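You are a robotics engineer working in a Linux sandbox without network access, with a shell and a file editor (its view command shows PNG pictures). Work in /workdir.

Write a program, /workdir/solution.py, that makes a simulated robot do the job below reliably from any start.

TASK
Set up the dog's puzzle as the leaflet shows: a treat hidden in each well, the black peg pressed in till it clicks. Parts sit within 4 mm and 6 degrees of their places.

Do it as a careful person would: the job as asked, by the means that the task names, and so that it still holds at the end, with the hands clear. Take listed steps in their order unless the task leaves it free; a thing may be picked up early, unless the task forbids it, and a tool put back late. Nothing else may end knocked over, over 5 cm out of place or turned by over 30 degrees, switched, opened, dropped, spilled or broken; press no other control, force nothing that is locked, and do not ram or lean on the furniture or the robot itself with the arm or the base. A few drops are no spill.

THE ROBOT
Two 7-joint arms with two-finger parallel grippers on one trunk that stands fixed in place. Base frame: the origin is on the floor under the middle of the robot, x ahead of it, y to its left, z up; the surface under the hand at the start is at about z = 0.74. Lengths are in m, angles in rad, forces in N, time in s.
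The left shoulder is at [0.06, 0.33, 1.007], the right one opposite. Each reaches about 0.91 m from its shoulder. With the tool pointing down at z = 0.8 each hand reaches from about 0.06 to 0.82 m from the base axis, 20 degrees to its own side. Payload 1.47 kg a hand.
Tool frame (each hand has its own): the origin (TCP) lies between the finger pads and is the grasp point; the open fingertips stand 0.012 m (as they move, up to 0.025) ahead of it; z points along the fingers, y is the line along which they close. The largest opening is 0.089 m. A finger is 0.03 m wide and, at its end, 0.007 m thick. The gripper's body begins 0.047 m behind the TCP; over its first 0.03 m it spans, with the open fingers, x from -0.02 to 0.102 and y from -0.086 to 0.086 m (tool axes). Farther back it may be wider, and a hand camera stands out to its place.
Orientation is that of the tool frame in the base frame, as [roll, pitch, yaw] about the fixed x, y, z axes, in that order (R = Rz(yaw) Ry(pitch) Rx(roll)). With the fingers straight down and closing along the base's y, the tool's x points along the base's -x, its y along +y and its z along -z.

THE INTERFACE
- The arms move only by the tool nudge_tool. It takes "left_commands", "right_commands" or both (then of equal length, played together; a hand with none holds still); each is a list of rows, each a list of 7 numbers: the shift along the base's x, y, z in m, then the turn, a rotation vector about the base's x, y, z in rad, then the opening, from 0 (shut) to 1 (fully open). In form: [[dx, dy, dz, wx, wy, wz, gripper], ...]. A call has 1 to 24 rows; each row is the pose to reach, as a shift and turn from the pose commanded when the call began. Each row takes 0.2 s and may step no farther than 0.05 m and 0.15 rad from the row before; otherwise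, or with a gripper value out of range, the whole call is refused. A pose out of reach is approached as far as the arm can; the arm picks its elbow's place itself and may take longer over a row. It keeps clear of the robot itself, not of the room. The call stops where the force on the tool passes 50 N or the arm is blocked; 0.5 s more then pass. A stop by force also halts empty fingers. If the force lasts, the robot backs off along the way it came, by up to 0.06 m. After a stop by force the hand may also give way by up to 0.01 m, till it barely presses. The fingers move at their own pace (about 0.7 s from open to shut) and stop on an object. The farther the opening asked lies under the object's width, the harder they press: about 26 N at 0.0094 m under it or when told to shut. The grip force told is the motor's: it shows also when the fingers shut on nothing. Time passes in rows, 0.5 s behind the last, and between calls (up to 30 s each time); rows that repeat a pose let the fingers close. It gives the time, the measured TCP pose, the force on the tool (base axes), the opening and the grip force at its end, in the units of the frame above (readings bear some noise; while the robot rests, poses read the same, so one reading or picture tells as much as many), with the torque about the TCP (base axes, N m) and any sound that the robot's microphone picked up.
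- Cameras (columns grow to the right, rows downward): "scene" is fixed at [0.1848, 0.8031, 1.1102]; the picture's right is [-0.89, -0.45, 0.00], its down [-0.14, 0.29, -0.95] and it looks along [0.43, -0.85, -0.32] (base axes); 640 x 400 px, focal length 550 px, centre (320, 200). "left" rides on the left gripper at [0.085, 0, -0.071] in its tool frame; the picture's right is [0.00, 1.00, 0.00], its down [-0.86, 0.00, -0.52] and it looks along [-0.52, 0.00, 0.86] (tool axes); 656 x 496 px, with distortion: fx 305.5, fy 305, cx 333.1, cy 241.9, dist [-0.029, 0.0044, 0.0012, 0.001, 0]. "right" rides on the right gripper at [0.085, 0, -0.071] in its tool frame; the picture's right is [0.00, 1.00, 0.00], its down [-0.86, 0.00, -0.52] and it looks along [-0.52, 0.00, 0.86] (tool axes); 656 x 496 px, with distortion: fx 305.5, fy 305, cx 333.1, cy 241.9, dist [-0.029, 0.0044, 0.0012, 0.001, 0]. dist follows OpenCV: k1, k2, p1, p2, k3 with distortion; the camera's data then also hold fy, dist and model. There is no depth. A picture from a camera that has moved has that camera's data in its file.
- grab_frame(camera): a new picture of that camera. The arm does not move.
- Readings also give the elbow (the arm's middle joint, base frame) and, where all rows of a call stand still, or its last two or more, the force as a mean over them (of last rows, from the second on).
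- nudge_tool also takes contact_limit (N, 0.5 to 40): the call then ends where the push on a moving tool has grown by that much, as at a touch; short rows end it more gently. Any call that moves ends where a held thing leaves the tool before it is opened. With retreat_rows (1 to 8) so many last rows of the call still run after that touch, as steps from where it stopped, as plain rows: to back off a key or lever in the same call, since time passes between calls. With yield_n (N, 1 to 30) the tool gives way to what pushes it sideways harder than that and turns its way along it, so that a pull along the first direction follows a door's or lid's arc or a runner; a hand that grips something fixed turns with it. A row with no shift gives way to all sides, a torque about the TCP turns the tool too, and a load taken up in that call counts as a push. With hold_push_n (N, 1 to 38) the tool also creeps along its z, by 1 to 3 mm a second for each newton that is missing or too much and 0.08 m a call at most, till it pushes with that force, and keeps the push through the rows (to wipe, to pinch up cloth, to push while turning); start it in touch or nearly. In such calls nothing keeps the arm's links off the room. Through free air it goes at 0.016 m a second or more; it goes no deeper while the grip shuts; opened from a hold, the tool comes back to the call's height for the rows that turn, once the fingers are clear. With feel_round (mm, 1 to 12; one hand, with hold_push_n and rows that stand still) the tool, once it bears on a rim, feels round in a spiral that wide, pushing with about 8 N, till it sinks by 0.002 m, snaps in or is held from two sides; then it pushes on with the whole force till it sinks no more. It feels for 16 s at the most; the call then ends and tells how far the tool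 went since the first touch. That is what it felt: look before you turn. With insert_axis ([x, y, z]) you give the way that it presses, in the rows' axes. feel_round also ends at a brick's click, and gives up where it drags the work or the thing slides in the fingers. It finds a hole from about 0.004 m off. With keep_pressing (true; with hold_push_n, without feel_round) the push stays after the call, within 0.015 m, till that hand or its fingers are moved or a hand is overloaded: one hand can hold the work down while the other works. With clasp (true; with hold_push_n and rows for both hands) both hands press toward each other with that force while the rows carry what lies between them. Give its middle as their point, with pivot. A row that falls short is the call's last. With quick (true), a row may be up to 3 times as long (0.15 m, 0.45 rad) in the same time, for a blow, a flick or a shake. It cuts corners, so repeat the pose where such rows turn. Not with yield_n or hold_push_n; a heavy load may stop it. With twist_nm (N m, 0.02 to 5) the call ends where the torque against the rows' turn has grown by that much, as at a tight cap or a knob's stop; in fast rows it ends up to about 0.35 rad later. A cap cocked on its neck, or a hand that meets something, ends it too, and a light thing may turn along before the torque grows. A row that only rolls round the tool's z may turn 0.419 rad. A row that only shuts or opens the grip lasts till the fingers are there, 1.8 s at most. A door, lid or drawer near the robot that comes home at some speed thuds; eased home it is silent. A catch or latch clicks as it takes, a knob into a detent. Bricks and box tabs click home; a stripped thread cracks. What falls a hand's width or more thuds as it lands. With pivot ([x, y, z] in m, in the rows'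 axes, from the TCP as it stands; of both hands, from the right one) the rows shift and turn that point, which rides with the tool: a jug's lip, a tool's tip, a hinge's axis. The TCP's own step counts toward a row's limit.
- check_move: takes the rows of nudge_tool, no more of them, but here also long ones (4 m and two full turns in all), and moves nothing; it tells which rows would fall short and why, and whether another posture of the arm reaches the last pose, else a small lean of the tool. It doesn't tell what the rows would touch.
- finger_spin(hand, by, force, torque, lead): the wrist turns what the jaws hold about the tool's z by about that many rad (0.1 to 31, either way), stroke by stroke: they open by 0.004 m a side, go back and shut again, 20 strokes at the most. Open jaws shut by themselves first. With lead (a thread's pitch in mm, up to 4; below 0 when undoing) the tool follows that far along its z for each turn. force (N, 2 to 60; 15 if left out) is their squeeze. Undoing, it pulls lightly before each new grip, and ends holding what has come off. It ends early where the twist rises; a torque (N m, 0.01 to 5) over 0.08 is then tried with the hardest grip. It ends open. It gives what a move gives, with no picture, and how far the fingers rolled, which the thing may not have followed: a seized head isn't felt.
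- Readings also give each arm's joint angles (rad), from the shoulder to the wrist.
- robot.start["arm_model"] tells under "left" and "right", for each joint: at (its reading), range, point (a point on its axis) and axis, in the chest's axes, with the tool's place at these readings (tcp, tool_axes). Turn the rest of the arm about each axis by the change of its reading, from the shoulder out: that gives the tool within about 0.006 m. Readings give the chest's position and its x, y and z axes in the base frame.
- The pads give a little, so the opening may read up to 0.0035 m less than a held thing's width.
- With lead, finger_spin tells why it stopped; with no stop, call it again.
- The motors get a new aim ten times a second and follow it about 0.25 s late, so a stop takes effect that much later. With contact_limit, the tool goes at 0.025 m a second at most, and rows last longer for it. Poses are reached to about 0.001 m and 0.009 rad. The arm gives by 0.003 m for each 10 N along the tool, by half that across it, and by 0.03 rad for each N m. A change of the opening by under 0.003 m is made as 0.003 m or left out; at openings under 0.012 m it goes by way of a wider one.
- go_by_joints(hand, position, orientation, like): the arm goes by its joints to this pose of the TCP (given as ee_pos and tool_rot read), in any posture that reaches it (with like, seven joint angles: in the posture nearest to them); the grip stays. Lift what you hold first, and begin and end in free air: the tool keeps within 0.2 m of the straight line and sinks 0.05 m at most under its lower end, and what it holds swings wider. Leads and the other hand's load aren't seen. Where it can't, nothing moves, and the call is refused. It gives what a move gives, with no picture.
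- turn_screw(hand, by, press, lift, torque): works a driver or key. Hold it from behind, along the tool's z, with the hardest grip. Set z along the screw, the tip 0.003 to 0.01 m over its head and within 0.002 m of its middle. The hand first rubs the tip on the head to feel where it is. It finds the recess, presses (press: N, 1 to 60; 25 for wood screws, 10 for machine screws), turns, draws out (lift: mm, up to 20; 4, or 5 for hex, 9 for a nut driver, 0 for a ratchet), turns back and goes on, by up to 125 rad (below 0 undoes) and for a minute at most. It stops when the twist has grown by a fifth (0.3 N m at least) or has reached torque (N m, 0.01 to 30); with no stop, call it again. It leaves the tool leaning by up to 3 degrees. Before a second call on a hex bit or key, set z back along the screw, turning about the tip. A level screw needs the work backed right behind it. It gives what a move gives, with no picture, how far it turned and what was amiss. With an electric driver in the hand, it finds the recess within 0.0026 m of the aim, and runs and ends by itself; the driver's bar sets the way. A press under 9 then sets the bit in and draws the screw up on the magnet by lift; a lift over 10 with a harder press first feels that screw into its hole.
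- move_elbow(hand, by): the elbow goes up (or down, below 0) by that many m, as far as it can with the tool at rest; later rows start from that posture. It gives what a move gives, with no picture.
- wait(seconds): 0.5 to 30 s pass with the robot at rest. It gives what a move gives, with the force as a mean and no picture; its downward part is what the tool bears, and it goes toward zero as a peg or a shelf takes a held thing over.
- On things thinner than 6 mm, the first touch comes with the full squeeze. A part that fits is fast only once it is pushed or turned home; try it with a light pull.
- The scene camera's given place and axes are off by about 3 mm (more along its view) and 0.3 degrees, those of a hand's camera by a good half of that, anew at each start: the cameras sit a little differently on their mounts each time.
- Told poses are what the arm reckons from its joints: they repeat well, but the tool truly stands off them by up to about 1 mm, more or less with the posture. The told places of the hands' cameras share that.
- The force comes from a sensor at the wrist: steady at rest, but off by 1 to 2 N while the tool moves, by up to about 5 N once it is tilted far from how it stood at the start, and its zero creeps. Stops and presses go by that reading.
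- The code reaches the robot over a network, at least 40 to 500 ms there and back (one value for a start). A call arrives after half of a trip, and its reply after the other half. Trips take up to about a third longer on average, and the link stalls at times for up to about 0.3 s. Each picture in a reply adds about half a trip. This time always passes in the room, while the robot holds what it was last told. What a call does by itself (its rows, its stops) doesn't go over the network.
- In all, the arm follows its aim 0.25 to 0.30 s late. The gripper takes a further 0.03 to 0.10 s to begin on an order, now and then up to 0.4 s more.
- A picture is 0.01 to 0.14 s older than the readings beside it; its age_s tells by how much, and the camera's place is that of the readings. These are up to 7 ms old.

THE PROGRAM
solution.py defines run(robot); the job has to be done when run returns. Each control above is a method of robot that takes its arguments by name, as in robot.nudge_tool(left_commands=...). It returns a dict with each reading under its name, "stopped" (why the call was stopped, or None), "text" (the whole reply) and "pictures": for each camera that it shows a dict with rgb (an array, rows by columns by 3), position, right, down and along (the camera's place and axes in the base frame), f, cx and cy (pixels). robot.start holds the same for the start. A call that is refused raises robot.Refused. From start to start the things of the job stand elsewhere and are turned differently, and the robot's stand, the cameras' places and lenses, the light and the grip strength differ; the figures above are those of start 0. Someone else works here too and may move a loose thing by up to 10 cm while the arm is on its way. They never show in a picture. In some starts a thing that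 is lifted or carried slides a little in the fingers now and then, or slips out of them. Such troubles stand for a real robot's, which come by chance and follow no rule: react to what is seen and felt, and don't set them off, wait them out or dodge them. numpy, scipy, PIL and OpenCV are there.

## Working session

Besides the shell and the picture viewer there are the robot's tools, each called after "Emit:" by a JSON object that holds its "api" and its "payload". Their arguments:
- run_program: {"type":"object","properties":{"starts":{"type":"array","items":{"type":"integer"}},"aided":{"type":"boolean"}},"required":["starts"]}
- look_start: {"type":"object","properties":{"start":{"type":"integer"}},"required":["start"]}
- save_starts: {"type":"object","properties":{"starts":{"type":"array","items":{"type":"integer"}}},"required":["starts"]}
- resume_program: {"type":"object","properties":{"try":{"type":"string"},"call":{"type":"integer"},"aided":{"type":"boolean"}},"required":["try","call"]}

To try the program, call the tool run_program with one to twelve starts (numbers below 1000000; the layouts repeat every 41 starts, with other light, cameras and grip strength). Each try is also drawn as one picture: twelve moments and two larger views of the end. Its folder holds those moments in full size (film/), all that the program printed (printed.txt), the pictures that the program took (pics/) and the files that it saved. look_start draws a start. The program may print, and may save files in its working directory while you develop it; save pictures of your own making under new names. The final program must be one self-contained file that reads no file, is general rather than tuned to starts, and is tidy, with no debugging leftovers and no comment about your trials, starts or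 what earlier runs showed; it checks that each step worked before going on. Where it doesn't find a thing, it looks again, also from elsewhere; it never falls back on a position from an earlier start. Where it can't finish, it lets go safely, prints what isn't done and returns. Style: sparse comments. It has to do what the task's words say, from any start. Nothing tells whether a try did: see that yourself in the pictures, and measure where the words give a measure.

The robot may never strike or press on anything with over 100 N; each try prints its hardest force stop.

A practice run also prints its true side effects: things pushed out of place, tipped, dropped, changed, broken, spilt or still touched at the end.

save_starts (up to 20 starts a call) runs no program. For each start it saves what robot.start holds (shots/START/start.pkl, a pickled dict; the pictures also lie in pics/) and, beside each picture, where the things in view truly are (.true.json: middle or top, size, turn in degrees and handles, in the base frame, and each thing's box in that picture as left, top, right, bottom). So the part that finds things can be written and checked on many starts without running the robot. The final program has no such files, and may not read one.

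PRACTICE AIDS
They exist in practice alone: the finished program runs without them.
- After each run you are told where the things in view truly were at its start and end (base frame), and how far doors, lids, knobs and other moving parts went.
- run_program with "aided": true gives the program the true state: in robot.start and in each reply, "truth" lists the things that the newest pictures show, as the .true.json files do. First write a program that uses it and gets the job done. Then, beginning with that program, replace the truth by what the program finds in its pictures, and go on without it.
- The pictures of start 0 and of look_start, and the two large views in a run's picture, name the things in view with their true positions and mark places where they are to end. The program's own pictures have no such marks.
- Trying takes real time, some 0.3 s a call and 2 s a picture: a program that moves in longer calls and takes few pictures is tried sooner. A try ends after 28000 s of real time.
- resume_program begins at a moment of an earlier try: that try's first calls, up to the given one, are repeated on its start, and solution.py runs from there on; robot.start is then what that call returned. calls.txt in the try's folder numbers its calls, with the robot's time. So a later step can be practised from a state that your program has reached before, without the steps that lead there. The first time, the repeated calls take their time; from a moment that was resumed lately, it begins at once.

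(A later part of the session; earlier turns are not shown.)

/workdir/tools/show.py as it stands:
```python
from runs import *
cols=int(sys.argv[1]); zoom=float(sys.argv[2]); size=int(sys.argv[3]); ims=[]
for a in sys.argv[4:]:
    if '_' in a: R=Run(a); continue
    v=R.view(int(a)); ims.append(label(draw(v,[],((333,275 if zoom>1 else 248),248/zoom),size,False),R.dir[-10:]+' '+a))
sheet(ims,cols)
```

Emit:
{"api": "run_program", "payload": {"starts": [12,13,14,15,16,17,18,19], "aided": true}}

```text
start 12: the program ran to its end; ended at 689 s after 364 calls; force stops 0; side effects: none; picture: runs/015_start12/film.png
truly, at the start (base frame, m): puzzle board middle [0.458, -0.113, 0.763], turned -89.0 degrees; dog treat middle [0.694, 0.222, 0.752], turned -105.0 degrees; dog treat middle [0.694, 0.177, 0.752], turned -98.0 degrees; dog treat middle [0.694, 0.132, 0.752], turned -91.0 degrees; dog treat middle [0.74, 0.222, 0.752], turned -84.0 degrees; dog treat middle [0.74, 0.177, 0.752], turned -77.0 degrees; dog treat middle [0.74, 0.132, 0.752], turned -70.0 degrees; blue lid middle [0.709, 0.035, 0.759], turned 96.0 degrees; red lid middle [0.778, 0.363, 0.759], turned 163.0 degrees; yellow lid middle [0.583, 0.143, 0.759], turned -122.0 degrees; orange slider middle [0.738, -0.463, 0.757], turned -109.0 degrees; purple slider middle [0.62, -0.134, 0.757], turned -92.0 degrees; green slider middle [0.65, -0.48, 0.757], turned 93.0 degrees; locking peg middle [0.485, -0.466, 0.75], turned -12.0 degrees; cup lid middle [0.597, 0.757, 0.747], turned -90.0 degrees; grounds cup middle [0.587, 0.857, 0.774], turned -90.0 degrees
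truly, at the end (base frame, m): puzzle board middle [0.458, -0.113, 0.763], turned -89.0 degrees; blue lid middle [0.41, -0.208, 0.784], turned 66.0 degrees; red lid middle [0.405, -0.019, 0.784], turned 118.0 degrees; yellow lid middle [0.407, -0.114, 0.784], turned -145.0 degrees; orange slider middle [0.502, -0.053, 0.789], turned -88.0 degrees; purple slider middle [0.503, -0.103, 0.789], turned -88.0 degrees; green slider middle [0.501, -0.002, 0.789], turned 92.0 degrees; locking peg middle [0.503, -0.139, 0.773], turned -66.0 degrees; peg block middle [0.707, -0.373, 0.749], turned -90.0 degrees
#43 Trying again: the treat slipped out of the fingers
#68 Trying again: the treat slipped out of the fingers
#84 Trying again: there is no way to bring the treat
#107 Trying again: the treat slipped out of the fingers
#123 Trying again: the treat slipped out of the fingers
#304 Trying again: the blue lid is not where it was
#364 The puzzle is set up.
#364 real 1615 cpu 42

start 13: the program ran to its end; ended at 592 s after 312 calls; force stops 0; side effects: none; picture: runs/015_start13/film.png
truly, at the start (base frame, m): puzzle board middle [0.603, -0.109, 0.763], turned -88.0 degrees; dog treat middle [0.703, 0.261, 0.752], turned -133.0 degrees; dog treat middle [0.682, 0.221, 0.752], turned -126.0 degrees; dog treat middle [0.661, 0.181, 0.752], turned -119.0 degrees; dog treat middle [0.744, 0.239, 0.752], turned -112.0 degrees; dog treat middle [0.722, 0.199, 0.752], turned -105.0 degrees; dog treat middle [0.701, 0.159, 0.752], turned -98.0 degrees; blue lid middle [0.504, 0.122, 0.759], turned -11.0 degrees; red lid middle [0.569, 0.359, 0.759], turned 71.0 degrees; yellow lid middle [0.487, 0.252, 0.759], turned 131.0 degrees; orange slider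 middle [0.773, -0.215, 0.757], turned -159.0 degrees; purple slider middle [0.761, -0.038, 0.757], turned 175.0 degrees; green slider middle [0.535, -0.401, 0.757], turned 172.0 degrees; locking peg middle [0.599, -0.338, 0.75], turned -73.0 degrees; treat dish middle [0.702, 0.21, 0.746], turned -118.0 degrees; peg block middle [0.707, -0.323, 0.749], turned -90.0 degrees
truly, at the end (base frame, m): puzzle board middle [0.603, -0.109, 0.763], turned -88.0 degrees; dog treat middle [0.703, 0.26, 0.752], turned -133.0 degrees; dog treat middle [0.614, -0.006, 0.794], turned -153.0 degrees; dog treat middle [0.744, 0.239, 0.752], turned -112.0 degrees; blue lid middle [0.504, 0.122, 0.759], turned -11.0 degrees; red lid middle [0.569, 0.359, 0.759], turned 71.0 degrees; yellow lid middle [0.487, 0.252, 0.759], turned 131.0 degrees; orange slider middle [0.646, -0.047, 0.789], turned -88.0 degrees; purple slider middle [0.648, -0.099, 0.789], turned -88.0 degrees; green slider middle [0.645, 0.003, 0.789], turned 92.0 degrees; locking peg middle [0.648, -0.135, 0.773], turned -86.0 degrees; peg block middle [0.707, -0.323, 0.749], turned -90.0 degrees
#139 Trying again: the purple slider slipped out of the fingers
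#228 Trying again: the treat slipped out of the fingers
#240 Trying again: the fingers did not close on the treat
#252 Trying again: the fingers did not close on the treat
#262 Trying again: the fingers did not close on the treat
#270 Trying again: the treat is not where it was
#283 Trying again: the fingers did not close on the treat
#296 Trying again: the fingers did not close on the treat
#310 Trying again: the fingers did not close on the treat
#311 Stopped: too many setbacks
#312 Not done: treats in the ringed wells, blue lid, yellow lid, red lid
#312 real 1320 cpu 48

start 14: the program ran to its end; ended at 669 s after 338 calls; force stops 0; side effects: none; picture: runs/015_start14/film.png
truly, at the start (base frame, m): puzzle board middle [0.57, -0.17, 0.763], turned -95.0 degrees; dog treat middle [0.691, 0.186, 0.752], turned -107.0 degrees; dog treat middle [0.69, 0.141, 0.752], turned -100.0 degrees; dog treat middle [0.689, 0.096, 0.752], turned -93.0 degrees; dog treat middle [0.737, 0.185, 0.752], turned -86.0 degrees; dog treat middle [0.736, 0.14, 0.752], turned -79.0 degrees; dog treat middle [0.735, 0.095, 0.752], turned -72.0 degrees; blue lid middle [0.878, 0.178, 0.759], turned 20.0 degrees; red lid middle [0.582, 0.052, 0.759], turned 3.0 degrees; yellow lid middle [0.419, 0.25, 0.759], turned 168.0 degrees; orange slider middle [0.732, -0.322, 0.757], turned -61.0 degrees; purple slider middle [0.827, -0.436, 0.757], turned 36.0 degrees; green slider middle [0.477, -0.479, 0.757], turned 61.0 degrees; locking peg middle [0.775, -0.115, 0.75], turned 96.0 degrees; cup lid middle [0.597, 0.707, 0.747], turned -90.0 degrees; grounds cup middle [0.587, 0.807, 0.774], turned -90.0 degrees
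truly, at the end (base frame, m): puzzle board middle [0.57, -0.17, 0.763], turned -95.0 degrees; dog treat middle [0.691, 0.186, 0.752], turned -107.0 degrees; dog treat middle [0.737, 0.185, 0.752], turned -86.0 degrees; dog treat middle [0.736, 0.14, 0.752], turned -79.0 degrees; blue lid middle [0.878, 0.178, 0.759], turned 20.0 degrees; red lid middle [0.582, 0.052, 0.759], turned 3.0 degrees; yellow lid middle [0.419, 0.25, 0.759], turned 168.0 degrees; green slider middle [0.626, -0.063, 0.789], turned 85.0 degrees; peg block middle [0.707, -0.423, 0.749], turned -90.0 degrees
#59 Trying again: the treat slipped out of the fingers
#170 Trying again: the peg slipped out of the fingers
#180 Trying again: the peg is not where it was
#212 Trying again: the peg slipped out of the fingers
#230 Trying again: the peg slipped out of the fingers
#269 Trying again: the peg was not found
#287 Trying again: the peg was not found
#310 Trying again: the peg was not found
#337 Trying again: the peg was not found
#337 Stopped: too many setbacks
#338 Not done: peg, treats in the ringed wells, blue lid, yellow lid, red lid
#338 real 1477 cpu 84

start 15: the program ran to its end; ended at 762 s after 381 calls; force stops 0; side effects: none; picture: runs/015_start15/film.png
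truly, at the start (base frame, m): puzzle board middle [0.592, 0.018, 0.763], turned 5.0 degrees; dog treat middle [0.629, 0.3, 0.752], turned -105.0 degrees; dog treat middle [0.629, 0.255, 0.752], turned -98.0 degrees; dog treat middle [0.629, 0.21, 0.752], turned -91.0 degrees; dog treat middle [0.675, 0.3, 0.752], turned -84.0 degrees; dog treat middle [0.675, 0.255, 0.752], turned -77.0 degrees; dog treat middle [0.675, 0.21, 0.752], turned -70.0 degrees; blue lid middle [0.807, 0.305, 0.759], turned -67.0 degrees; red lid middle [0.555, 0.416, 0.759], turned 113.0 degrees; yellow lid middle [0.495, 0.294, 0.759], turned 62.0 degrees; orange slider middle [0.577, -0.149, 0.757], turned 124.0 degrees; purple slider middle [0.701, -0.194, 0.757], turned 107.0 degrees; green slider middle [0.616, -0.328, 0.757], turned 167.0 degrees; locking peg middle [0.477, -0.477, 0.75], turned -179.0 degrees; treat dish middle [0.652, 0.255, 0.746], turned -90.0 degrees; peg block middle [0.707, -0.323, 0.749], turned -90.0 degrees
truly, at the end (base frame, m): puzzle board middle [0.589, 0.017, 0.763], turned 5.0 degrees; blue lid middle [0.688, -0.025, 0.784], turned -87.0 degrees; red lid middle [0.5, -0.041, 0.784], turned 56.0 degrees; yellow lid middle [0.593, -0.033, 0.784], turned 33.0 degrees; orange slider middle [0.527, 0.056, 0.789], turned -175.0 degrees; purple slider middle [0.578, 0.061, 0.789], turned -175.0 degrees; green slider middle [0.476, 0.053, 0.789], turned -175.0 degrees; locking peg middle [0.613, 0.064, 0.773], turned -66.0 degrees; treat dish middle [0.651, 0.255, 0.746], turned -91.0 degrees
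#72 Trying again: the treat slipped out of the fingers
#96 Trying again: the green slider is not where it was
#113 Trying again: the green slider slipped out of the fingers
#158 Trying again: the orange slider slipped out of the fingers
#241 Trying again: the peg is not where it was
#357 Trying again: the red lid slipped out of the fingers
#381 The puzzle is set up.
#381 real 1781 cpu 60

start 16: the program ran to its end; ended at 755 s after 378 calls; force stops 0; side effects: none; picture: runs/015_start16/film.png
truly, at the start (base frame, m): puzzle board middle [0.517, -0.078, 0.763], turned -152.0 degrees; dog treat middle [0.67, 0.219, 0.752], turned -96.0 degrees; dog treat middle [0.677, 0.175, 0.752], turned -89.0 degrees; dog treat middle [0.684, 0.13, 0.752], turned -82.0 degrees; dog treat middle [0.716, 0.226, 0.752], turned -75.0 degrees; dog treat middle [0.723, 0.181, 0.752], turned -68.0 degrees; dog treat middle [0.729, 0.137, 0.752], turned -61.0 degrees; blue lid middle [0.758, 0.006, 0.759], turned 17.0 degrees; red lid middle [0.537, 0.138, 0.759], turned 121.0 degrees; yellow lid middle [0.81, 0.216, 0.759], turned 174.0 degrees; orange slider middle [0.787, -0.503, 0.757], turned 14.0 degrees; purple slider middle [0.547, -0.494, 0.757], turned -179.0 degrees; green slider middle [0.363, -0.325, 0.757], turned -116.0 degrees; locking peg middle [0.623, -0.324, 0.75], turned 44.0 degrees; treat dish middle [0.7, 0.178, 0.746], turned -81.0 degrees
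truly, at the end (base frame, m): puzzle board middle [0.517, -0.078, 0.763], turned -152.0 degrees; dog treat middle [0.67, 0.219, 0.752], turned -97.0 degrees; dog treat middle [0.716, 0.225, 0.752], turned -76.0 degrees; dog treat middle [0.722, 0.181, 0.752], turned -69.0 degrees; blue lid middle [0.758, 0.006, 0.759], turned 17.0 degrees; red lid middle [0.537, 0.138, 0.759], turned 121.0 degrees; yellow lid middle [0.81, 0.216, 0.759], turned 174.0 degrees; orange slider middle [0.592, -0.089, 0.789], turned 28.0 degrees; green slider middle [0.636, -0.066, 0.789], turned -152.0 degrees; locking peg middle [0.521, -0.207, 0.75], turned -16.0 degrees; peg block middle [0.707, -0.373, 0.749], turned -90.0 degrees
#104 Trying again: the orange slider is not where it was
#126 Trying again: the orange slider is not where it was
#181 Trying again: the peg slipped out of the fingers
#198 Trying again: the peg slipped out of the fingers
#236 Trying again: the peg slipped out of the fingers
#267 Trying again: the peg slipped out of the fingers
#300 Trying again: the peg was not found
#326 Trying again: the peg was not found
#353 Trying again: the peg was not found
#377 Trying again: the peg was not found
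#377 Stopped: too many setbacks
#378 Not done: peg, treats in the ringed wells, blue lid, yellow lid, red lid
#378 real 1629 cpu 71

start 17: the program ran to its end; ended at 584 s after 279 calls; force stops 0; side effects: none; picture: runs/015_start17/film.png
truly, at the start (base frame, m): puzzle board middle [0.479, -0.097, 0.763], turned -103.0 degrees; dog treat middle [0.629, 0.275, 0.752], turned -80.0 degrees; dog treat middle [0.648, 0.234, 0.752], turned -73.0 degrees; dog treat middle [0.667, 0.193, 0.752], turned -66.0 degrees; dog treat middle [0.671, 0.294, 0.752], turned -59.0 degrees; dog treat middle [0.69, 0.253, 0.752], turned -52.0 degrees; dog treat middle [0.709, 0.212, 0.752], turned -45.0 degrees; blue lid middle [0.667, 0.057, 0.759], turned 180.0 degrees; red lid middle [0.528, 0.179, 0.759], turned 61.0 degrees; yellow lid middle [0.433, 0.357, 0.759], turned 63.0 degrees; orange slider middle [0.804, -0.472, 0.757], turned -176.0 degrees; purple slider middle [0.874, -0.227, 0.757], turned 86.0 degrees; green slider middle [0.713, -0.403, 0.757], turned -172.0 degrees; locking peg middle [0.657, -0.122, 0.75], turned 60.0 degrees; treat dish middle [0.669, 0.244, 0.746], turned -65.0 degrees; peg block middle [0.707, -0.323, 0.749], turned -90.0 degrees
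truly, at the end (base frame, m): puzzle board middle [0.479, -0.097, 0.763], turned -103.0 degrees; dog treat middle [0.627, 0.273, 0.752], turned -82.0 degrees; dog treat middle [0.535, -0.046, 0.755], turned -91.0 degrees; dog treat middle [0.669, 0.291, 0.752], turned -61.0 degrees; dog treat middle [0.687, 0.25, 0.752], turned -54.0 degrees; dog treat middle [0.549, -0.001, 0.755], turned -100.0 degrees; blue lid middle [0.667, 0.057, 0.759], turned 180.0 degrees; red lid middle [0.528, 0.179, 0.759], turned 61.0 degrees; yellow lid middle [0.433, 0.357, 0.759], turned 63.0 degrees; orange slider middle [0.536, -0.049, 0.789], turned -104.0 degrees; purple slider middle [0.524, -0.099, 0.789], turned -104.0 degrees; green slider middle [0.549, 0.0, 0.789], turned -103.0 degrees; locking peg middle [0.531, -0.135, 0.79], turned -121.0 degrees; peg block middle [0.707, -0.323, 0.749], turned -90.0 degrees
#87 Trying again: the green slider slipped out of the fingers
#123 Trying again: the green slider is not where it was
#205 Trying again: the peg slipped out of the fingers
#213 Trying again: there is no way to bring the peg
#229 Trying again: there is no way to bring the peg
#237 Trying again: there is no way to bring the peg
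#246 Trying again: there is no way to bring the peg
#255 Trying again: there is no way to bring the peg
#264 Trying again: there is no way to bring the peg
#278 Trying again: there is no way to bring the peg
#278 Stopped: too many setbacks
#279 Not done: peg, treats in the ringed wells, blue lid, yellow lid, red lid
#279 real 1306 cpu 100

start 18: the program ran to its end; ended at 679 s after 315 calls; force stops 0; side effects: none; picture: runs/015_start18/film.png
truly, at the start (base frame, m): puzzle board middle [0.573, -0.019, 0.763], turned 21.0 degrees; dog treat middle [0.686, 0.279, 0.752], turned -113.0 degrees; dog treat middle [0.679, 0.235, 0.752], turned -106.0 degrees; dog treat middle [0.673, 0.19, 0.752], turned -99.0 degrees; dog treat middle [0.731, 0.273, 0.752], turned -92.0 degrees; dog treat middle [0.725, 0.228, 0.752], turned -85.0 degrees; dog treat middle [0.718, 0.183, 0.752], turned -78.0 degrees; blue lid middle [0.528, 0.232, 0.759], turned 64.0 degrees; red lid middle [0.893, 0.313, 0.759], turned -158.0 degrees; yellow lid middle [0.743, 0.383, 0.759], turned 121.0 degrees; orange slider middle [0.809, -0.251, 0.757], turned -70.0 degrees; purple slider middle [0.624, -0.33, 0.757], turned 5.0 degrees; green slider middle [0.603, -0.485, 0.757], turned -123.0 degrees; locking peg middle [0.703, -0.208, 0.75], turned 44.0 degrees; treat dish middle [0.702, 0.231, 0.746], turned -98.0 degrees
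truly, at the end (base frame, m): puzzle board middle [0.573, -0.019, 0.763], turned 21.0 degrees; dog treat middle [0.686, 0.279, 0.752], turned -113.0 degrees; dog treat middle [0.731, 0.273, 0.752], turned -92.0 degrees; dog treat middle [0.725, 0.228, 0.752], turned -85.0 degrees; blue lid middle [0.528, 0.232, 0.759], turned 64.0 degrees; red lid middle [0.893, 0.313, 0.759], turned -158.0 degrees; yellow lid middle [0.743, 0.383, 0.759], turned 121.0 degrees; orange slider middle [0.501, 0.002, 0.789], turned 22.0 degrees; purple slider middle [0.547, 0.02, 0.789], turned 22.0 degrees; green slider middle [0.453, -0.016, 0.789], turned -159.0 degrees; locking peg middle [0.569, 0.042, 0.787], turned 178.0 degrees
#72 Trying again: the treat slipped out of the fingers
#189 Trying again: the peg slipped out of the fingers
#199 Trying again: the peg is not where it was
#210 Trying again: the peg is not where it was
#220 Trying again: the peg is not where it was
#238 Trying again: the peg slipped out of the fingers
#257 Trying again: the peg slipped out of the fingers
#285 Trying again: the peg is not in its hole
#314 Trying again: the peg was not found
#314 Stopped: too many setbacks
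#315 Not done: peg, treats in the ringed wells, blue lid, yellow lid, red lid
#315 real 1476 cpu 91

start 19: the program ran to its end; ended at 592 s after 276 calls; force stops 0; side effects: none; picture: runs/015_start19/film.png
truly, at the start (base frame, m): puzzle board middle [0.582, 0.003, 0.763], turned -21.0 degrees; dog treat middle [0.64, 0.285, 0.752], turned -84.0 degrees; dog treat middle [0.656, 0.243, 0.752], turned -77.0 degrees; dog treat middle [0.673, 0.201, 0.752], turned -70.0 degrees; dog treat middle [0.683, 0.302, 0.752], turned -63.0 degrees; dog treat middle [0.699, 0.26, 0.752], turned -56.0 degrees; dog treat middle [0.716, 0.218, 0.752], turned -49.0 degrees; blue lid middle [0.525, 0.204, 0.759], turned -92.0 degrees; red lid middle [0.546, 0.323, 0.759], turned -136.0 degrees; yellow lid middle [0.908, 0.279, 0.759], turned 8.0 degrees; orange slider middle [0.675, -0.392, 0.757], turned 67.0 degrees; purple slider middle [0.477, -0.288, 0.757], turned 63.0 degrees; green slider middle [0.518, -0.388, 0.757], turned -134.0 degrees; locking peg middle [0.605, -0.184, 0.75], turned 7.0 degrees; peg block middle [0.707, -0.273, 0.749], turned -90.0 degrees
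truly, at the end (base frame, m): puzzle board middle [0.582, 0.003, 0.763], turned -21.0 degrees; dog treat middle [0.649, 0.092, 0.748], turned -139.0 degrees; dog treat middle [0.683, 0.302, 0.752], turned -63.0 degrees; dog treat middle [0.469, -0.008, 0.755], turned -104.0 degrees; blue lid middle [0.525, 0.204, 0.759], turned -92.0 degrees; red lid middle [0.546, 0.323, 0.759], turned -136.0 degrees; yellow lid middle [0.908, 0.279, 0.759], turned 8.0 degrees; orange slider middle [0.543, 0.066, 0.789], turned -21.0 degrees; purple slider middle [0.591, 0.048, 0.789], turned 159.0 degrees; green slider middle [0.496, 0.084, 0.789], turned 159.0 degrees; locking peg middle [0.624, 0.035, 0.773], turned -89.0 degrees
#46 Trying again: the treat slipped out of the fingers
#223 Trying again: the treat slipped out of the fingers
#233 Trying again: there is no way to bring the treat
#239 Trying again: there is no way to bring the treat
#246 Trying again: there is no way to bring the treat
#254 Trying again: there is no way to bring the treat
#261 Trying again: there is no way to bring the treat
#268 Trying again: there is no way to bring the treat
#275 Trying again: there is no way to bring the treat
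#275 Stopped: too many setbacks
#276 Not done: treats in the ringed wells, blue lid, yellow lid, red lid
#276 real 1350 cpu 43
```

```bash
cd /workdir; cat > tools/lg.sh <<'E'
#!/bin/bash
# lg.sh run from to
awk -v a=$2 -v b=$3 '/^#/{n=substr($1,2)+0} n>=a&&n<=b' /workdir/runs/$1/log.txt | grep -v "track_board\|swing_to\| park<" | sed -e "s/{'contact_limit': \([0-9]*\)}/c\1/" -e 's/  */ /g' -e 's/stopped in row [0-9]* ([a-z]* hand): //' | cut -c1-${4:-175}
E
chmod +x tools/lg.sh; tools/lg.sh 015_start13 222 262; echo; tools/lg.sh 015_start19 220 240
```

```text
#222 t423 l take<bring c4 [681.6 219.9 777.7] F [0.1, -0.2, -0.2] op 30.4/0 
#223 t424 l grip<take [681.6 219.9 777.7] F [0.2, 0.0, -0.4] op 16.0/9 
#224 t427 l bring<fill c8 [681.4 220.6 807.5] F [0.5, -0.1, -0.3] op 16.0/9 
#227 t432 l hover<set_down [597.4 -61.5 853.6] F [0.4, -0.3, -0.4] op 12.9/0 {'stopped': 'DEV DROP treat'} [ 0.39 0.76 0.41 1.36 -0.51 1.03 1.28]
#228 t433 l grip<hover [597.4 -61.5 853.6] F [0.5, -0.3, -0.2] op 12.9/0 
Trying again: the treat slipped out of the fingers
#229 t435 l view_of<check_well [504.5 -33.3 843.2] F [0.8, -0.4, -0.7] op 88.9/0 
#230 LOOK 47 left view_of<check_well
 holds_treat False red <0.11>
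#231 t438 l view_of<check_well [ 505.6 -101.2 843.8] F [0.8, -0.8, -0.5] op 88.9/0 
#232 LOOK 48 left view_of<check_well
 holds_treat False yellow <0.14>
#234 t446 r view_of<count_treats [551. -59.4 911.4] F [0.5, -0.6, -0.4] op 88.9/0 
#235 LOOK 49 right view_of<count_treats
 note_strays <0.71> ['treat [532.61 -34.57 780.22] yaw -10.1 lean 0.0 | err [-81.39 -28.57 -13.78] yaw -153.0 tilt 0']
 count_treats ['green', 'orange', 'purple'] 3
 plan right treat cost 0.45 [ 0.53 -0.03 0.8 -0.18 0. 0. ]
#236 t449 r take<bring [532.6 -34.8 854.8] F [0.6, -0.3, -0.1] op 29.6/0 
#237 LOOK 50 right take<bring
 sight True [0.93] treat [534.64 -28.83 780.22] yaw 67.9 lean 0.0 | err [-79.36 -22.83 -13.78] yaw -153.0 tilt 0
#238 t452 r take<bring [534.6 -28.8 827.1] F [0.3, -0.3, 0.4] op 29.6/0 
#239 t454 r take<bring c4 [534.7 -29.6 804.6] F [0.2, -0.5, 0.0] op 29.6/0 
#240 t455 r grip<take [534.6 -28.6 804.6] F [0.4, -0.3, 0.2] op 12.9/0 
Trying again: the fingers did not close on the treat
#241 t457 r rise<back_off [534.7 -28.2 860.2] F [0.4, -0.3, 0.1] op 12.9/0 
#242 t459 r view_of<check_well [520.4 22. 843.6] F [0.3, -0.3, -0.5] op 88.9/0 
#243 LOOK 51 right view_of<check_well
 holds_treat False red <0.23>
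#244 t461 r view_of<check_well [512.1 -85. 843.6] F [0.4, -0.3, -0.1] op 88.9/0 
#245 LOOK 52 right view_of<check_well
 holds_treat False yellow <0.24>
#246 t464 r view_of<count_treats [487.7 -32. 912. ] F [0.4, -0.2, -0.5] op 88.9/0 
#247 LOOK 53 right view_of<count_treats
 note_strays <0.71> ['treat [ 676.31 -224.32 780.1 ] yaw -28.2 lean 0.0 | err [ 30.31 -124.32 25.1 ] yaw -92.0 tilt 0']
 count_treats ['green', 'orange', 'purple'] 3
 plan right treat cost 1.15 [ 0.68 -0.22 0.81 -2.06 0. 0. ]
#248 t469 r take<bring [ 676.2 -224.6 857.9] F [0.1, 0.1, 0.0] op 29.6/0 
#249 LOOK 54 right take<bring
 sight True [0.00] treat [ 683.43 -225.86 780.1 ] yaw 49.8 lean 0.0 | err [ 37.43 -125.86 25.1 ] yaw -92.0 tilt 0
#250 t471 r take<bring [ 683.1 -225.7 830.3] F [0.4, -0.1, 0.3] op 29.6/0 
#251 t474 r take<bring c4 [ 683.2 -225.9 809. ] F [0.4, -0.3, 0.2] op 29.6/0 
#252 t475 r grip<take [ 683.2 -225.9 809. ] F [0.3, -0.4, 0.2] op 12.9/0 
Trying again: the fingers did not close on the treat
#253 t477 r rise<back_off [ 683.5 -225.8 859.8] F [0.3, -0.1, 0.2] op 12.9/0 
#254 t480 r view_of<check_well [ 540.5 -160.2 843.8] F [-0.2, -0.6, -0.1] op 88.9/0 
#255 LOOK 55 right view_of<check_well
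 holds_treat False blue <0.21>
#256 t483 r view_of<count_treats [ 639.3 -210.5 912. ] F [0.2, -0.6, -0.3] op 88.9/0 
#257 LOOK 56 right view_of<count_treats
 note_strays <1.04> ['treat [ 622.08 -246.1 780.19] yaw -46.1 lean 0.0 | err [ -23.92 -146.1 25.19] yaw -92.0 tilt 0']
 count_treats ['green', 'orange', 'purple'] 3
 plan right treat cost 1.30 [ 0.62 -0.25 0.81 0.77 0. 0. ]
#258 t487 r take<bring [ 622.3 -246.4 858.7] F [0.2, -0.3, -0.1] op 29.6/0 
#259 LOOK 57 right take<bring
 sight True [0.90] treat [ 622.83 -243.99 780.19] yaw -46.1 lean 0.0 | err [ -23.17 -143.99 25.19] yaw -92.0 tilt 0
#260 t488 r take<bring [ 622.2 -243.7 830.5] F [0.3, -0.3, 0.4] op 29.6/0 
#261 t490 r take<bring c4 [ 622.3 -243.4 808.5] F [0.2, -0.5, -0.1] op 29.6/0 
#262 t492 r grip<take [ 622.3 -243.5 808.5] F [0.2, -0.3, -0.4] op 12.9/0 
Trying again: the fingers did not close on the treat

#222 t458 l hover<set_down [646.3 59.6 853.1] F [0.0, 0.1, -0.3] op 12.4/0 {'stopped': 'DEV DROP treat'} [ 0.36 0.63 0.14 1.53 -0.29 0.89 1.04]
#223 t460 l grip<hover [646.3 59.6 853.1] F [0.2, 0.1, -0.4] op 12.4/0 
Trying again: the treat slipped out of the fingers
#224 t462 l view_of<check_well [518.2 -60. 844. ] F [0.1, 0.3, -0.8] op 88.7/0 
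#225 LOOK 49 left view_of<check_well
 holds_treat False yellow <0.20>
#226 t465 l view_of<check_well [604.2 -72.1 843.3] F [0.2, 0.3, -0.3] op 88.7/0 
#227 LOOK 50 left view_of<check_well
 holds_treat False blue <0.19>
#228 t468 l view_of<count_treats [599.5 56.6 912.1] F [0.1, 0.1, -0.5] op 88.7/0 
#229 LOOK 51 left view_of<count_treats
 count_treats ['green', 'orange', 'purple', 'red'] 2
#230 t472 l view_of<examine [645.1 68.5 861.8] F [0.0, 0.1, -0.5] op 88.7/0 
#231 LOOK 52 left view_of<examine
#232 t478 l view_of<examine [661.2 110.4 861.6] F [0.2, 0.2, -0.1] op 88.7/0 
#233 LOOK 53 left view_of<examine
 examine True [0.49] treat [647.82 91.45 746.04] yaw 42.2 lean 0.0 | err [-1.18 -0.55 -1.96] yaw -139.0 tilt 0
 plan None treat cost inf None
 stages [0.7 0.78 0.89 1.44 1.76 1.82]
 plan None treat cost inf None
Trying again: there is no way to bring the treat
#234 t485 l view_of<count_treats [600.9 86.6 911.5] F [0.2, 0.2, -0.6] op 88.7/0 
#235 LOOK 54 left view_of<count_treats
 count_treats ['green', 'orange', 'purple', 'red'] 2
#236 t489 l view_of<examine [644.8 68.7 862.1] F [0.0, 0.2, -0.4] op 88.7/0 
#237 LOOK 55 left view_of<examine
#238 t496 l view_of<examine [661.7 110.6 861.4] F [0.3, 0.1, -0.3] op 88.7/0 
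#239 LOOK 56 left view_of<examine
 examine True [0.50] treat [647.92 91.49 746.07] yaw 41.9 lean 0.0 | err [-1.08 -0.51 -1.93] yaw -139.0 tilt 0
 plan None treat cost inf None
 stages [0.92 1.06 1.25 1.88 1.99 2.31]
 plan None treat cost inf None
Trying again: there is no way to bring the treat
#240 t502 l view_of<count_treats [617.6 128.1 911.7] F [0.3, 0.4, -0.2] op 88.7/0 [-0.14 0.29 0.47 2. 0.17 0.55 -0.73]
```

```bash
cd /workdir/tools; python show.py 4 1 330 015_start13 47 49 50 53 54 57 015_start19 51 52; cat ../tools/vis.py | tail -12
```

```text
    if hand:
        for k in cv2.findContours(v.hand.astype(np.uint8),cv2.RETR_LIST,1)[0]: cv2.polylines(im,[(k[:,0]*M[0,0]+M[:,2]).astype(np.int32)],True,(0,160,255),1)
    for th,T in items:
        for c,sd,ps in th.outlines:
            P,n=v.outline([apply(T,p) for p in ps],.0007)
            for u in v.project(P)*M[0,0]+M[:,2]:
                if 0<=u[0]<im.shape[1]-1 and 0<=u[1]<im.shape[0]-1: im[int(u[1]+.5),int(u[0]+.5)]=(255,255,255)
    return im
def sheet(ims,cols,name='a'):
    ims=list(ims); ims+=[ims[0]*0]*(-len(ims)%cols)
    cv2.imwrite(f'/workdir/view/{name}.png',np.vstack([np.hstack(ims[i:i+cols]) for i in range(0,len(ims),cols)]))
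np.set_printoptions(precision=2,suppress=True,linewidth=200)
```

View /workdir/view/a.png

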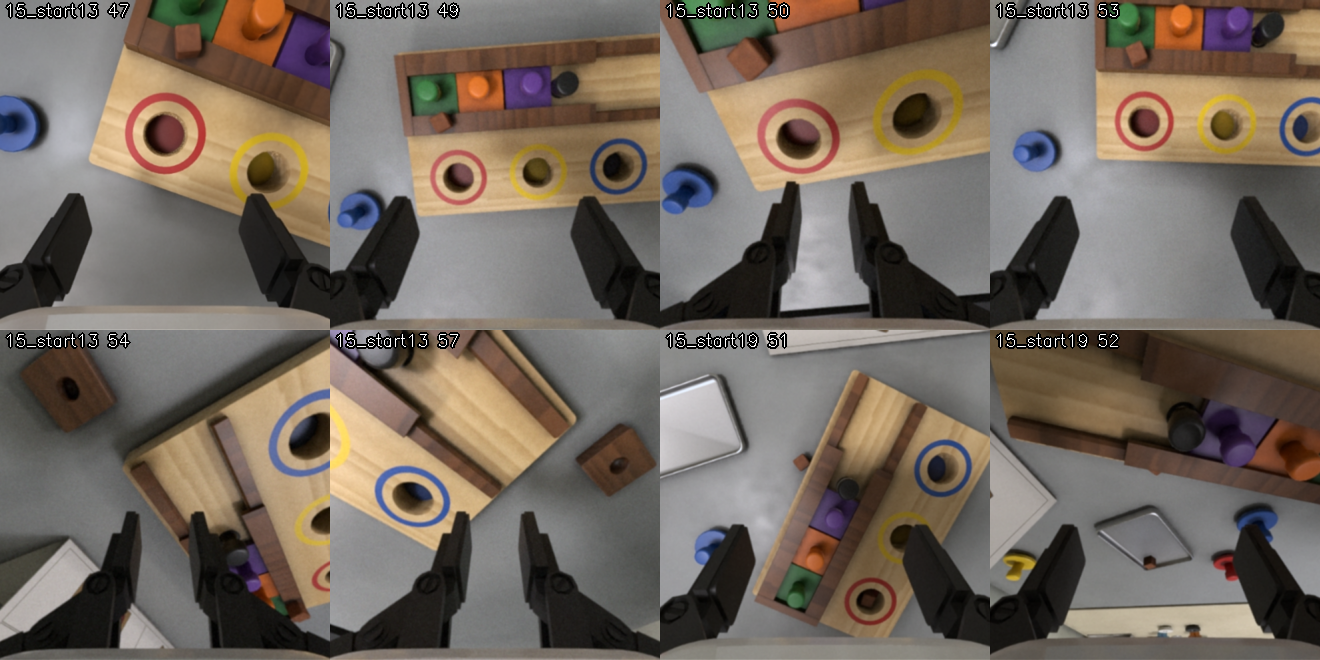

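```bash
cd /workdir; tools/lg.sh 015_start14 168 182 | grep -v "view_of<"| grep -v "^#.* t[0-9]"; echo ...; tools/lg.sh 015_start14 228 290 | grep -v "^#.* t[0-9]"; echo; echo 16; tools/lg.sh 015_start16 265 302 | grep -v "^#.* t[0-9]"; echo; echo 17;  tools/lg.sh 015_start17 204 230 | grep -v "^#.* t[0-9]"; echo; echo 18;  tools/lg.sh 015_start18 188 300 | grep -v "^#.* t[0-9]"
```

```text
Trying again: the peg slipped out of the fingers
 examine True [0.42] peg [ 633.31 -291.02 789.29] yaw 20.2 lean 82.5 | err [-0.69 2.98 1.29] yaw 93.0 tilt 100
 plan None peg cost inf None
 stages [4.61 4.71 4.9 5.05 5.28 5.3 5.43 5.53 5.54 6.16 9.44]
 plan right peg cost 5.46 [ 0.65 -0.28 0.81 0.35 0. 0. ]
#180 LOOK 39 right take<bring
 sight False [0.21] peg [ 633.31 -291.02 789.29] yaw 20.2 lean 82.5 | err [-0.69 2.98 1.29] yaw 93.0 tilt 100
Trying again: the peg is not where it was
...
Trying again: the peg slipped out of the fingers
#232 LOOK 53 right view_of<peg_in_hole
 peg_in_hole False [0.12] peg [ 613.84 -199.79 826.51] yaw 119.9 lean 0.1 | err [ 4.84 16.21 28.51] yaw 65.0 tilt 0
#234 LOOK 54 right view_of<locate
#236 LOOK 55 right view_of<examine
#239 LOOK 56 right view_of<examine
 examine False [0.17] None
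#241 LOOK 57 right view_of<locate
#243 LOOK 58 right view_of<examine
#245 LOOK 59 right view_of<examine
 examine False [0.19] None
#248 LOOK 60 left view_of<locate
#250 LOOK 61 left view_of<locate
#253 LOOK 62 right view_of<locate
#255 LOOK 63 right view_of<locate
#258 LOOK 64 right view_of<locate
#260 LOOK 65 right view_of<examine
#262 LOOK 66 right view_of<examine
 examine False [0.19] None
#266 LOOK 67 left view_of<locate
#269 LOOK 68 right view_of<locate
Trying again: the peg was not found
#272 LOOK 69 left view_of<locate
#274 LOOK 70 left view_of<locate
#277 LOOK 71 right view_of<locate
#279 LOOK 72 right view_of<locate
#281 LOOK 73 right view_of<locate
#284 LOOK 74 left view_of<locate
#287 LOOK 75 right view_of<locate
Trying again: the peg was not found
#290 LOOK 76 left view_of<locate

16
Trying again: the peg slipped out of the fingers
#269 LOOK 70 right view_of<locate
#271 LOOK 71 right view_of<locate
#274 LOOK 72 left view_of<locate
#276 LOOK 73 left view_of<locate
#279 LOOK 74 right view_of<locate
#281 LOOK 75 right view_of<locate
#284 LOOK 76 right view_of<locate
#286 LOOK 77 right view_of<examine
#288 LOOK 78 right view_of<examine
 examine False [0.18] None
#292 LOOK 79 left view_of<locate
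#296 LOOK 80 right view_of<locate
#298 LOOK 81 right view_of<examine
#300 LOOK 82 right view_of<examine
 examine False [0.18] None
Trying again: the peg was not found

17
Trying again: the peg slipped out of the fingers
#207 LOOK 50 right view_of<peg_in_hole
 peg_in_hole False [0.00] peg [ 544.42 -146.54 845.41] yaw 147.5 lean 23.7 | err [ 13.42 -11.54 55.41] yaw -121.0 tilt 116
#209 LOOK 51 right view_of<locate
#211 LOOK 52 right view_of<examine
#213 LOOK 53 right view_of<examine
 examine True [0.47] peg [ 531.36 -138.73 782.87] yaw 152.7 lean 82.5 | err [ 0.36 -3.73 -7.13] yaw -121.0 tilt 116
 plan None peg cost inf None
 stages [3.91 3.92 4.12 4.16 4.26 4.52 5.07 5.26 5.4 5.71 6.73]
 plan None peg cost inf None
Trying again: there is no way to bring the peg
#216 LOOK 54 right view_of<peg_in_hole
 peg_in_hole False [0.34] peg [ 531.35 -138.75 782.78] yaw 152.1 lean 82.6 | err [ 0.35 -3.75 -7.22] yaw -121.0 tilt 116
#218 LOOK 55 right view_of<locate
#221 LOOK 56 right view_of<examine
#223 LOOK 57 right view_of<examine
 examine False [0.30] None
#225 LOOK 58 right view_of<locate
#227 LOOK 59 right view_of<examine
#229 LOOK 60 right view_of<examine
 examine True [0.52] peg [ 531.41 -139.23 783.18] yaw 150.7 lean 82.5 | err [ 0.41 -4.23 -6.82] yaw -121.0 tilt 116
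 plan None peg cost inf None
 stages [4.29 4.35 4.42 4.43 4.5 5.05 5.32 5.34 5.38 6.12 7.13]
 plan None peg cost inf None
Trying again: there is no way to bring the peg

18
Trying again: the peg slipped out of the fingers
#192 LOOK 44 right view_of<locate
#194 LOOK 45 right view_of<examine
#196 LOOK 46 right view_of<examine
 examine True [0.56] peg [ 650.32 -383.48 749.77] yaw 103.0 lean 82.5 | err [-0.68 -1.48 -0.23] yaw -173.0 tilt 82
 plan right peg cost 5.46 [ 0.64 -0.36 0.77 -1.34 0.84 0. ]
#199 LOOK 47 right take<bring
 sight False [0.23] peg [ 650.32 -383.48 749.77] yaw 103.0 lean 82.5 | err [-0.68 -1.48 -0.23] yaw -173.0 tilt 82
Trying again: the peg is not where it was
#203 LOOK 48 right view_of<locate
#205 LOOK 49 right view_of<examine
#207 LOOK 50 right view_of<examine
 examine True [0.56] peg [ 650.31 -383.36 749.73] yaw 103.0 lean 82.5 | err [-0.69 -1.36 -0.27] yaw -173.0 tilt 82
 plan right peg cost 5.68 [ 0.64 -0.36 0.77 -1.34 0.84 0. ]
#210 LOOK 51 right take<bring
 sight False [0.33] peg [ 650.31 -383.36 749.73] yaw 103.0 lean 82.5 | err [-0.69 -1.36 -0.27] yaw -173.0 tilt 82
Trying again: the peg is not where it was
#213 LOOK 52 right view_of<locate
#215 LOOK 53 right view_of<examine
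#217 LOOK 54 right view_of<examine
 examine True [0.56] peg [ 650.28 -383.24 749.62] yaw 103.0 lean 82.5 | err [-0.72 -1.24 -0.38] yaw -173.0 tilt 82
 plan right peg cost 5.58 [ 0.64 -0.36 0.77 -1.34 0.84 0. ]
#220 LOOK 55 right take<bring
 sight False [0.31] peg [ 650.28 -383.24 749.62] yaw 103.0 lean 82.5 | err [-0.72 -1.24 -0.38] yaw -173.0 tilt 82
Trying again: the peg is not where it was
#223 LOOK 56 right view_of<locate
#225 LOOK 57 right view_of<examine
#227 LOOK 58 right view_of<examine
 examine True [0.57] peg [ 650.31 -383.41 749.58] yaw 103.0 lean 82.5 | err [-0.69 -1.41 -0.42] yaw -173.0 tilt 82
 plan right peg cost 6.33 [ 0.64 -0.36 0.77 -1.36 0.74 0.14]
 stages [4.99 5.53 5.62 5.67 5.9 6.04 6.28 6.47 6.69 6.86 6.99]
 plan right peg cost 7.43 [ 0.65 -0.37 0.77 1.8 -0.18 0. ]
#229 LOOK 59 right take<bring
 sight True [0.79] peg [ 650.56 -383.55 749.7 ] yaw 103.0 lean 82.5 | err [-0.44 -1.55 -0.3 ] yaw -173.0 tilt 82
#234 LOOK 60 right bring<lock
 sight_load (0.59 38) grip [ 3.25 -0.62 16.78] axis [ 0.95 0. -0.31] peg [ 650.07 -383.61 780.03] yaw 102.5 lean 82.5 | err [ 0.07 -1.61 0.03] yaw -172.0 tilt 82
Trying again: the peg slipped out of the fingers
#241 LOOK 61 right view_of<locate
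#243 LOOK 62 right view_of<examine
#246 LOOK 63 right view_of<examine
 examine True [0.57] peg [ 583.2 -281.92 749.83] yaw -135.3 lean 82.5 | err [-0.8 0.08 -0.17] yaw 130.0 tilt 82
 plan right peg cost 6.33 [ 0.56 -0.3 0.77 0.78 0.93 0. ]
 stages [4.99 5.21 5.39 5.43 5.43 5.43 5.52 5.6 5.66 5.67 5.76 5.83]
 plan right peg cost 6.51 [ 0.57 -0.3 0.77 0.78 0. 0. ]
#248 LOOK 64 right take<bring
 sight True [0.55] peg [ 582.79 -282.19 749.4 ] yaw -135.0 lean 82.5 | err [-1.21 -0.19 -0.6 ] yaw 130.0 tilt 82
#253 LOOK 65 right bring<lock
 sight_load (0.85 119) grip [ 0.33 -0.19 14.88] axis [-0.99 0. -0.12] peg [ 583.44 -281.61 780.08] yaw -135.3 lean 82.9 | err [-0.56 -0.61 0.08] yaw 129.0 tilt 82
Trying again: the peg slipped out of the fingers
#260 LOOK 66 right view_of<locate
#262 LOOK 67 right view_of<examine
#264 LOOK 68 right view_of<examine
 examine True [0.58] peg [ 530.21 -351.07 749.73] yaw 53.3 lean 82.5 | err [-0.79 -1.07 -0.27] yaw 137.0 tilt 82
 plan right peg cost 5.79 [ 0.55 -0.33 0.77 -2.21 0.84 0. ]
#267 LOOK 69 right take<bring
 sight True [0.41] peg [ 530.09 -350.79 749.4 ] yaw 53.6 lean 82.5 | err [-0.91 -0.79 -0.6 ] yaw 137.0 tilt 82
#272 LOOK 70 right bring<lock
 sight_load (0.64 98) grip [-7.9 0.67 18.61] axis [-0.57 -0. -0.82] peg [ 529.56 -350.19 779.68] yaw 54.7 lean 82.5 | err [-1.44 -0.19 -0.32] yaw 137.0 tilt 82
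#274 LOOK 71 right hover<set_down
 sight_load (0.55 84) grip [-6.39 0.78 19.72] axis [-0.72 0. -0.7 ] peg [583.45 29.09 823.07] yaw 120.3 lean 11.0 | err [ 1.45 -3.91 -2.93] yaw 168.0 tilt 1
#285 LOOK 72 left view_of<peg_in_hole
 peg_in_hole False [0.18] peg [584.3 27.93 789.6 ] yaw 121.4 lean 0.8 | err [ 15.3 -14.07 2.6 ] yaw 178.0 tilt 51
Trying again: the peg is not in its hole
#287 LOOK 73 left view_of<peg_in_hole
 peg_in_hole False [0.23] peg [584.3 27.71 790. ] yaw 121.4 lean 0.8 | err [ 15.3 -14.29 3. ] yaw 178.0 tilt 51
#289 LOOK 74 left view_of<locate
#291 LOOK 75 left view_of<locate
#293 LOOK 76 left view_of<locate
#295 LOOK 77 left view_of<locate
#298 LOOK 78 right view_of<locate
#300 LOOK 79 right view_of<examine
```

```bash
cd /workdir/tools; python show.py 4 1.3 330 015_start14 38 39 54 56 015_start16 70 71 015_start17 52 53 015_start18 47 71 73 74; cd ..; tools/lg.sh 015_start18 272 285
```

```text
#272 LOOK 70 right bring<lock
 sight_load (0.64 98) grip [-7.9 0.67 18.61] axis [-0.57 -0. -0.82] peg [ 529.56 -350.19 779.68] yaw 54.7 lean 82.5 | err [-1.44 -0.19 -0.32] yaw 137.0 tilt 82
#273 t587 r hover<set_down [590.6 18.4 854.3] F [-0.3, -0.3, -0.6] op 23.5/28 
#274 LOOK 71 right hover<set_down
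 sight_load (0.55 84) grip [-6.39 0.78 19.72] axis [-0.72 0. -0.7 ] peg [583.45 29.09 823.07] yaw 120.3 lean 11.0 | err [ 1.45 -3.91 -2.93] yaw 168.0 tilt 1
#275 t589 r set_down<bring [591.2 16.5 831.6] F [-0.6, 0.0, -0.5] op 23.5/28 
#276 t591 r set_down<bring c4 [591.4 16.3 823.1] F [-0.8, -0.3, 0.2] op 23.5/28 {'stopped': 'the force on the tool changed by as much as was asked'} [0.11 0.88 0.33 1.34 0.58 
#277 t593 r grip<set_down [591.4 16.3 823.2] F [-1.0, -0.2, 0.1] op 23.5/28 
#278 t606 r set_down<bring {'hold_push_n': 8, 'insert_axis': [0, 0, -1], 'feel_round': 4} [595.1 10.4 814.7] F [-0.9, 0.2, 0.1] op 23.5/28 {'stopped': 'it sank and bears again
#279 t608 r set_down<bring [595.3 10.6 817.8] F [-0.5, 0.0, -0.4] op 23.5/28 
#280 t609 r grip<release [595.3 10.6 817.7] F [-0.5, -0.1, -0.3] op 30.5/0 
#281 t611 r rise<release [594.8 10.8 877.8] F [-0.5, 0.0, -0.3] op 30.5/0 
#283 t619 l view_of<peg_in_hole [475.8 259.7 926.4] F [-0.1, 0.1, -0.2] op 88.3/0 
#284 t622 l view_of<peg_in_hole [579.1 80. 860.6] F [0.1, 0.1, -0.2] op 88.3/0 
#285 LOOK 72 left view_of<peg_in_hole
 peg_in_hole False [0.18] peg [584.3 27.93 789.6 ] yaw 121.4 lean 0.8 | err [ 15.3 -14.07 2.6 ] yaw 178.0 tilt 51
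Trying again: the peg is not in its hole
```

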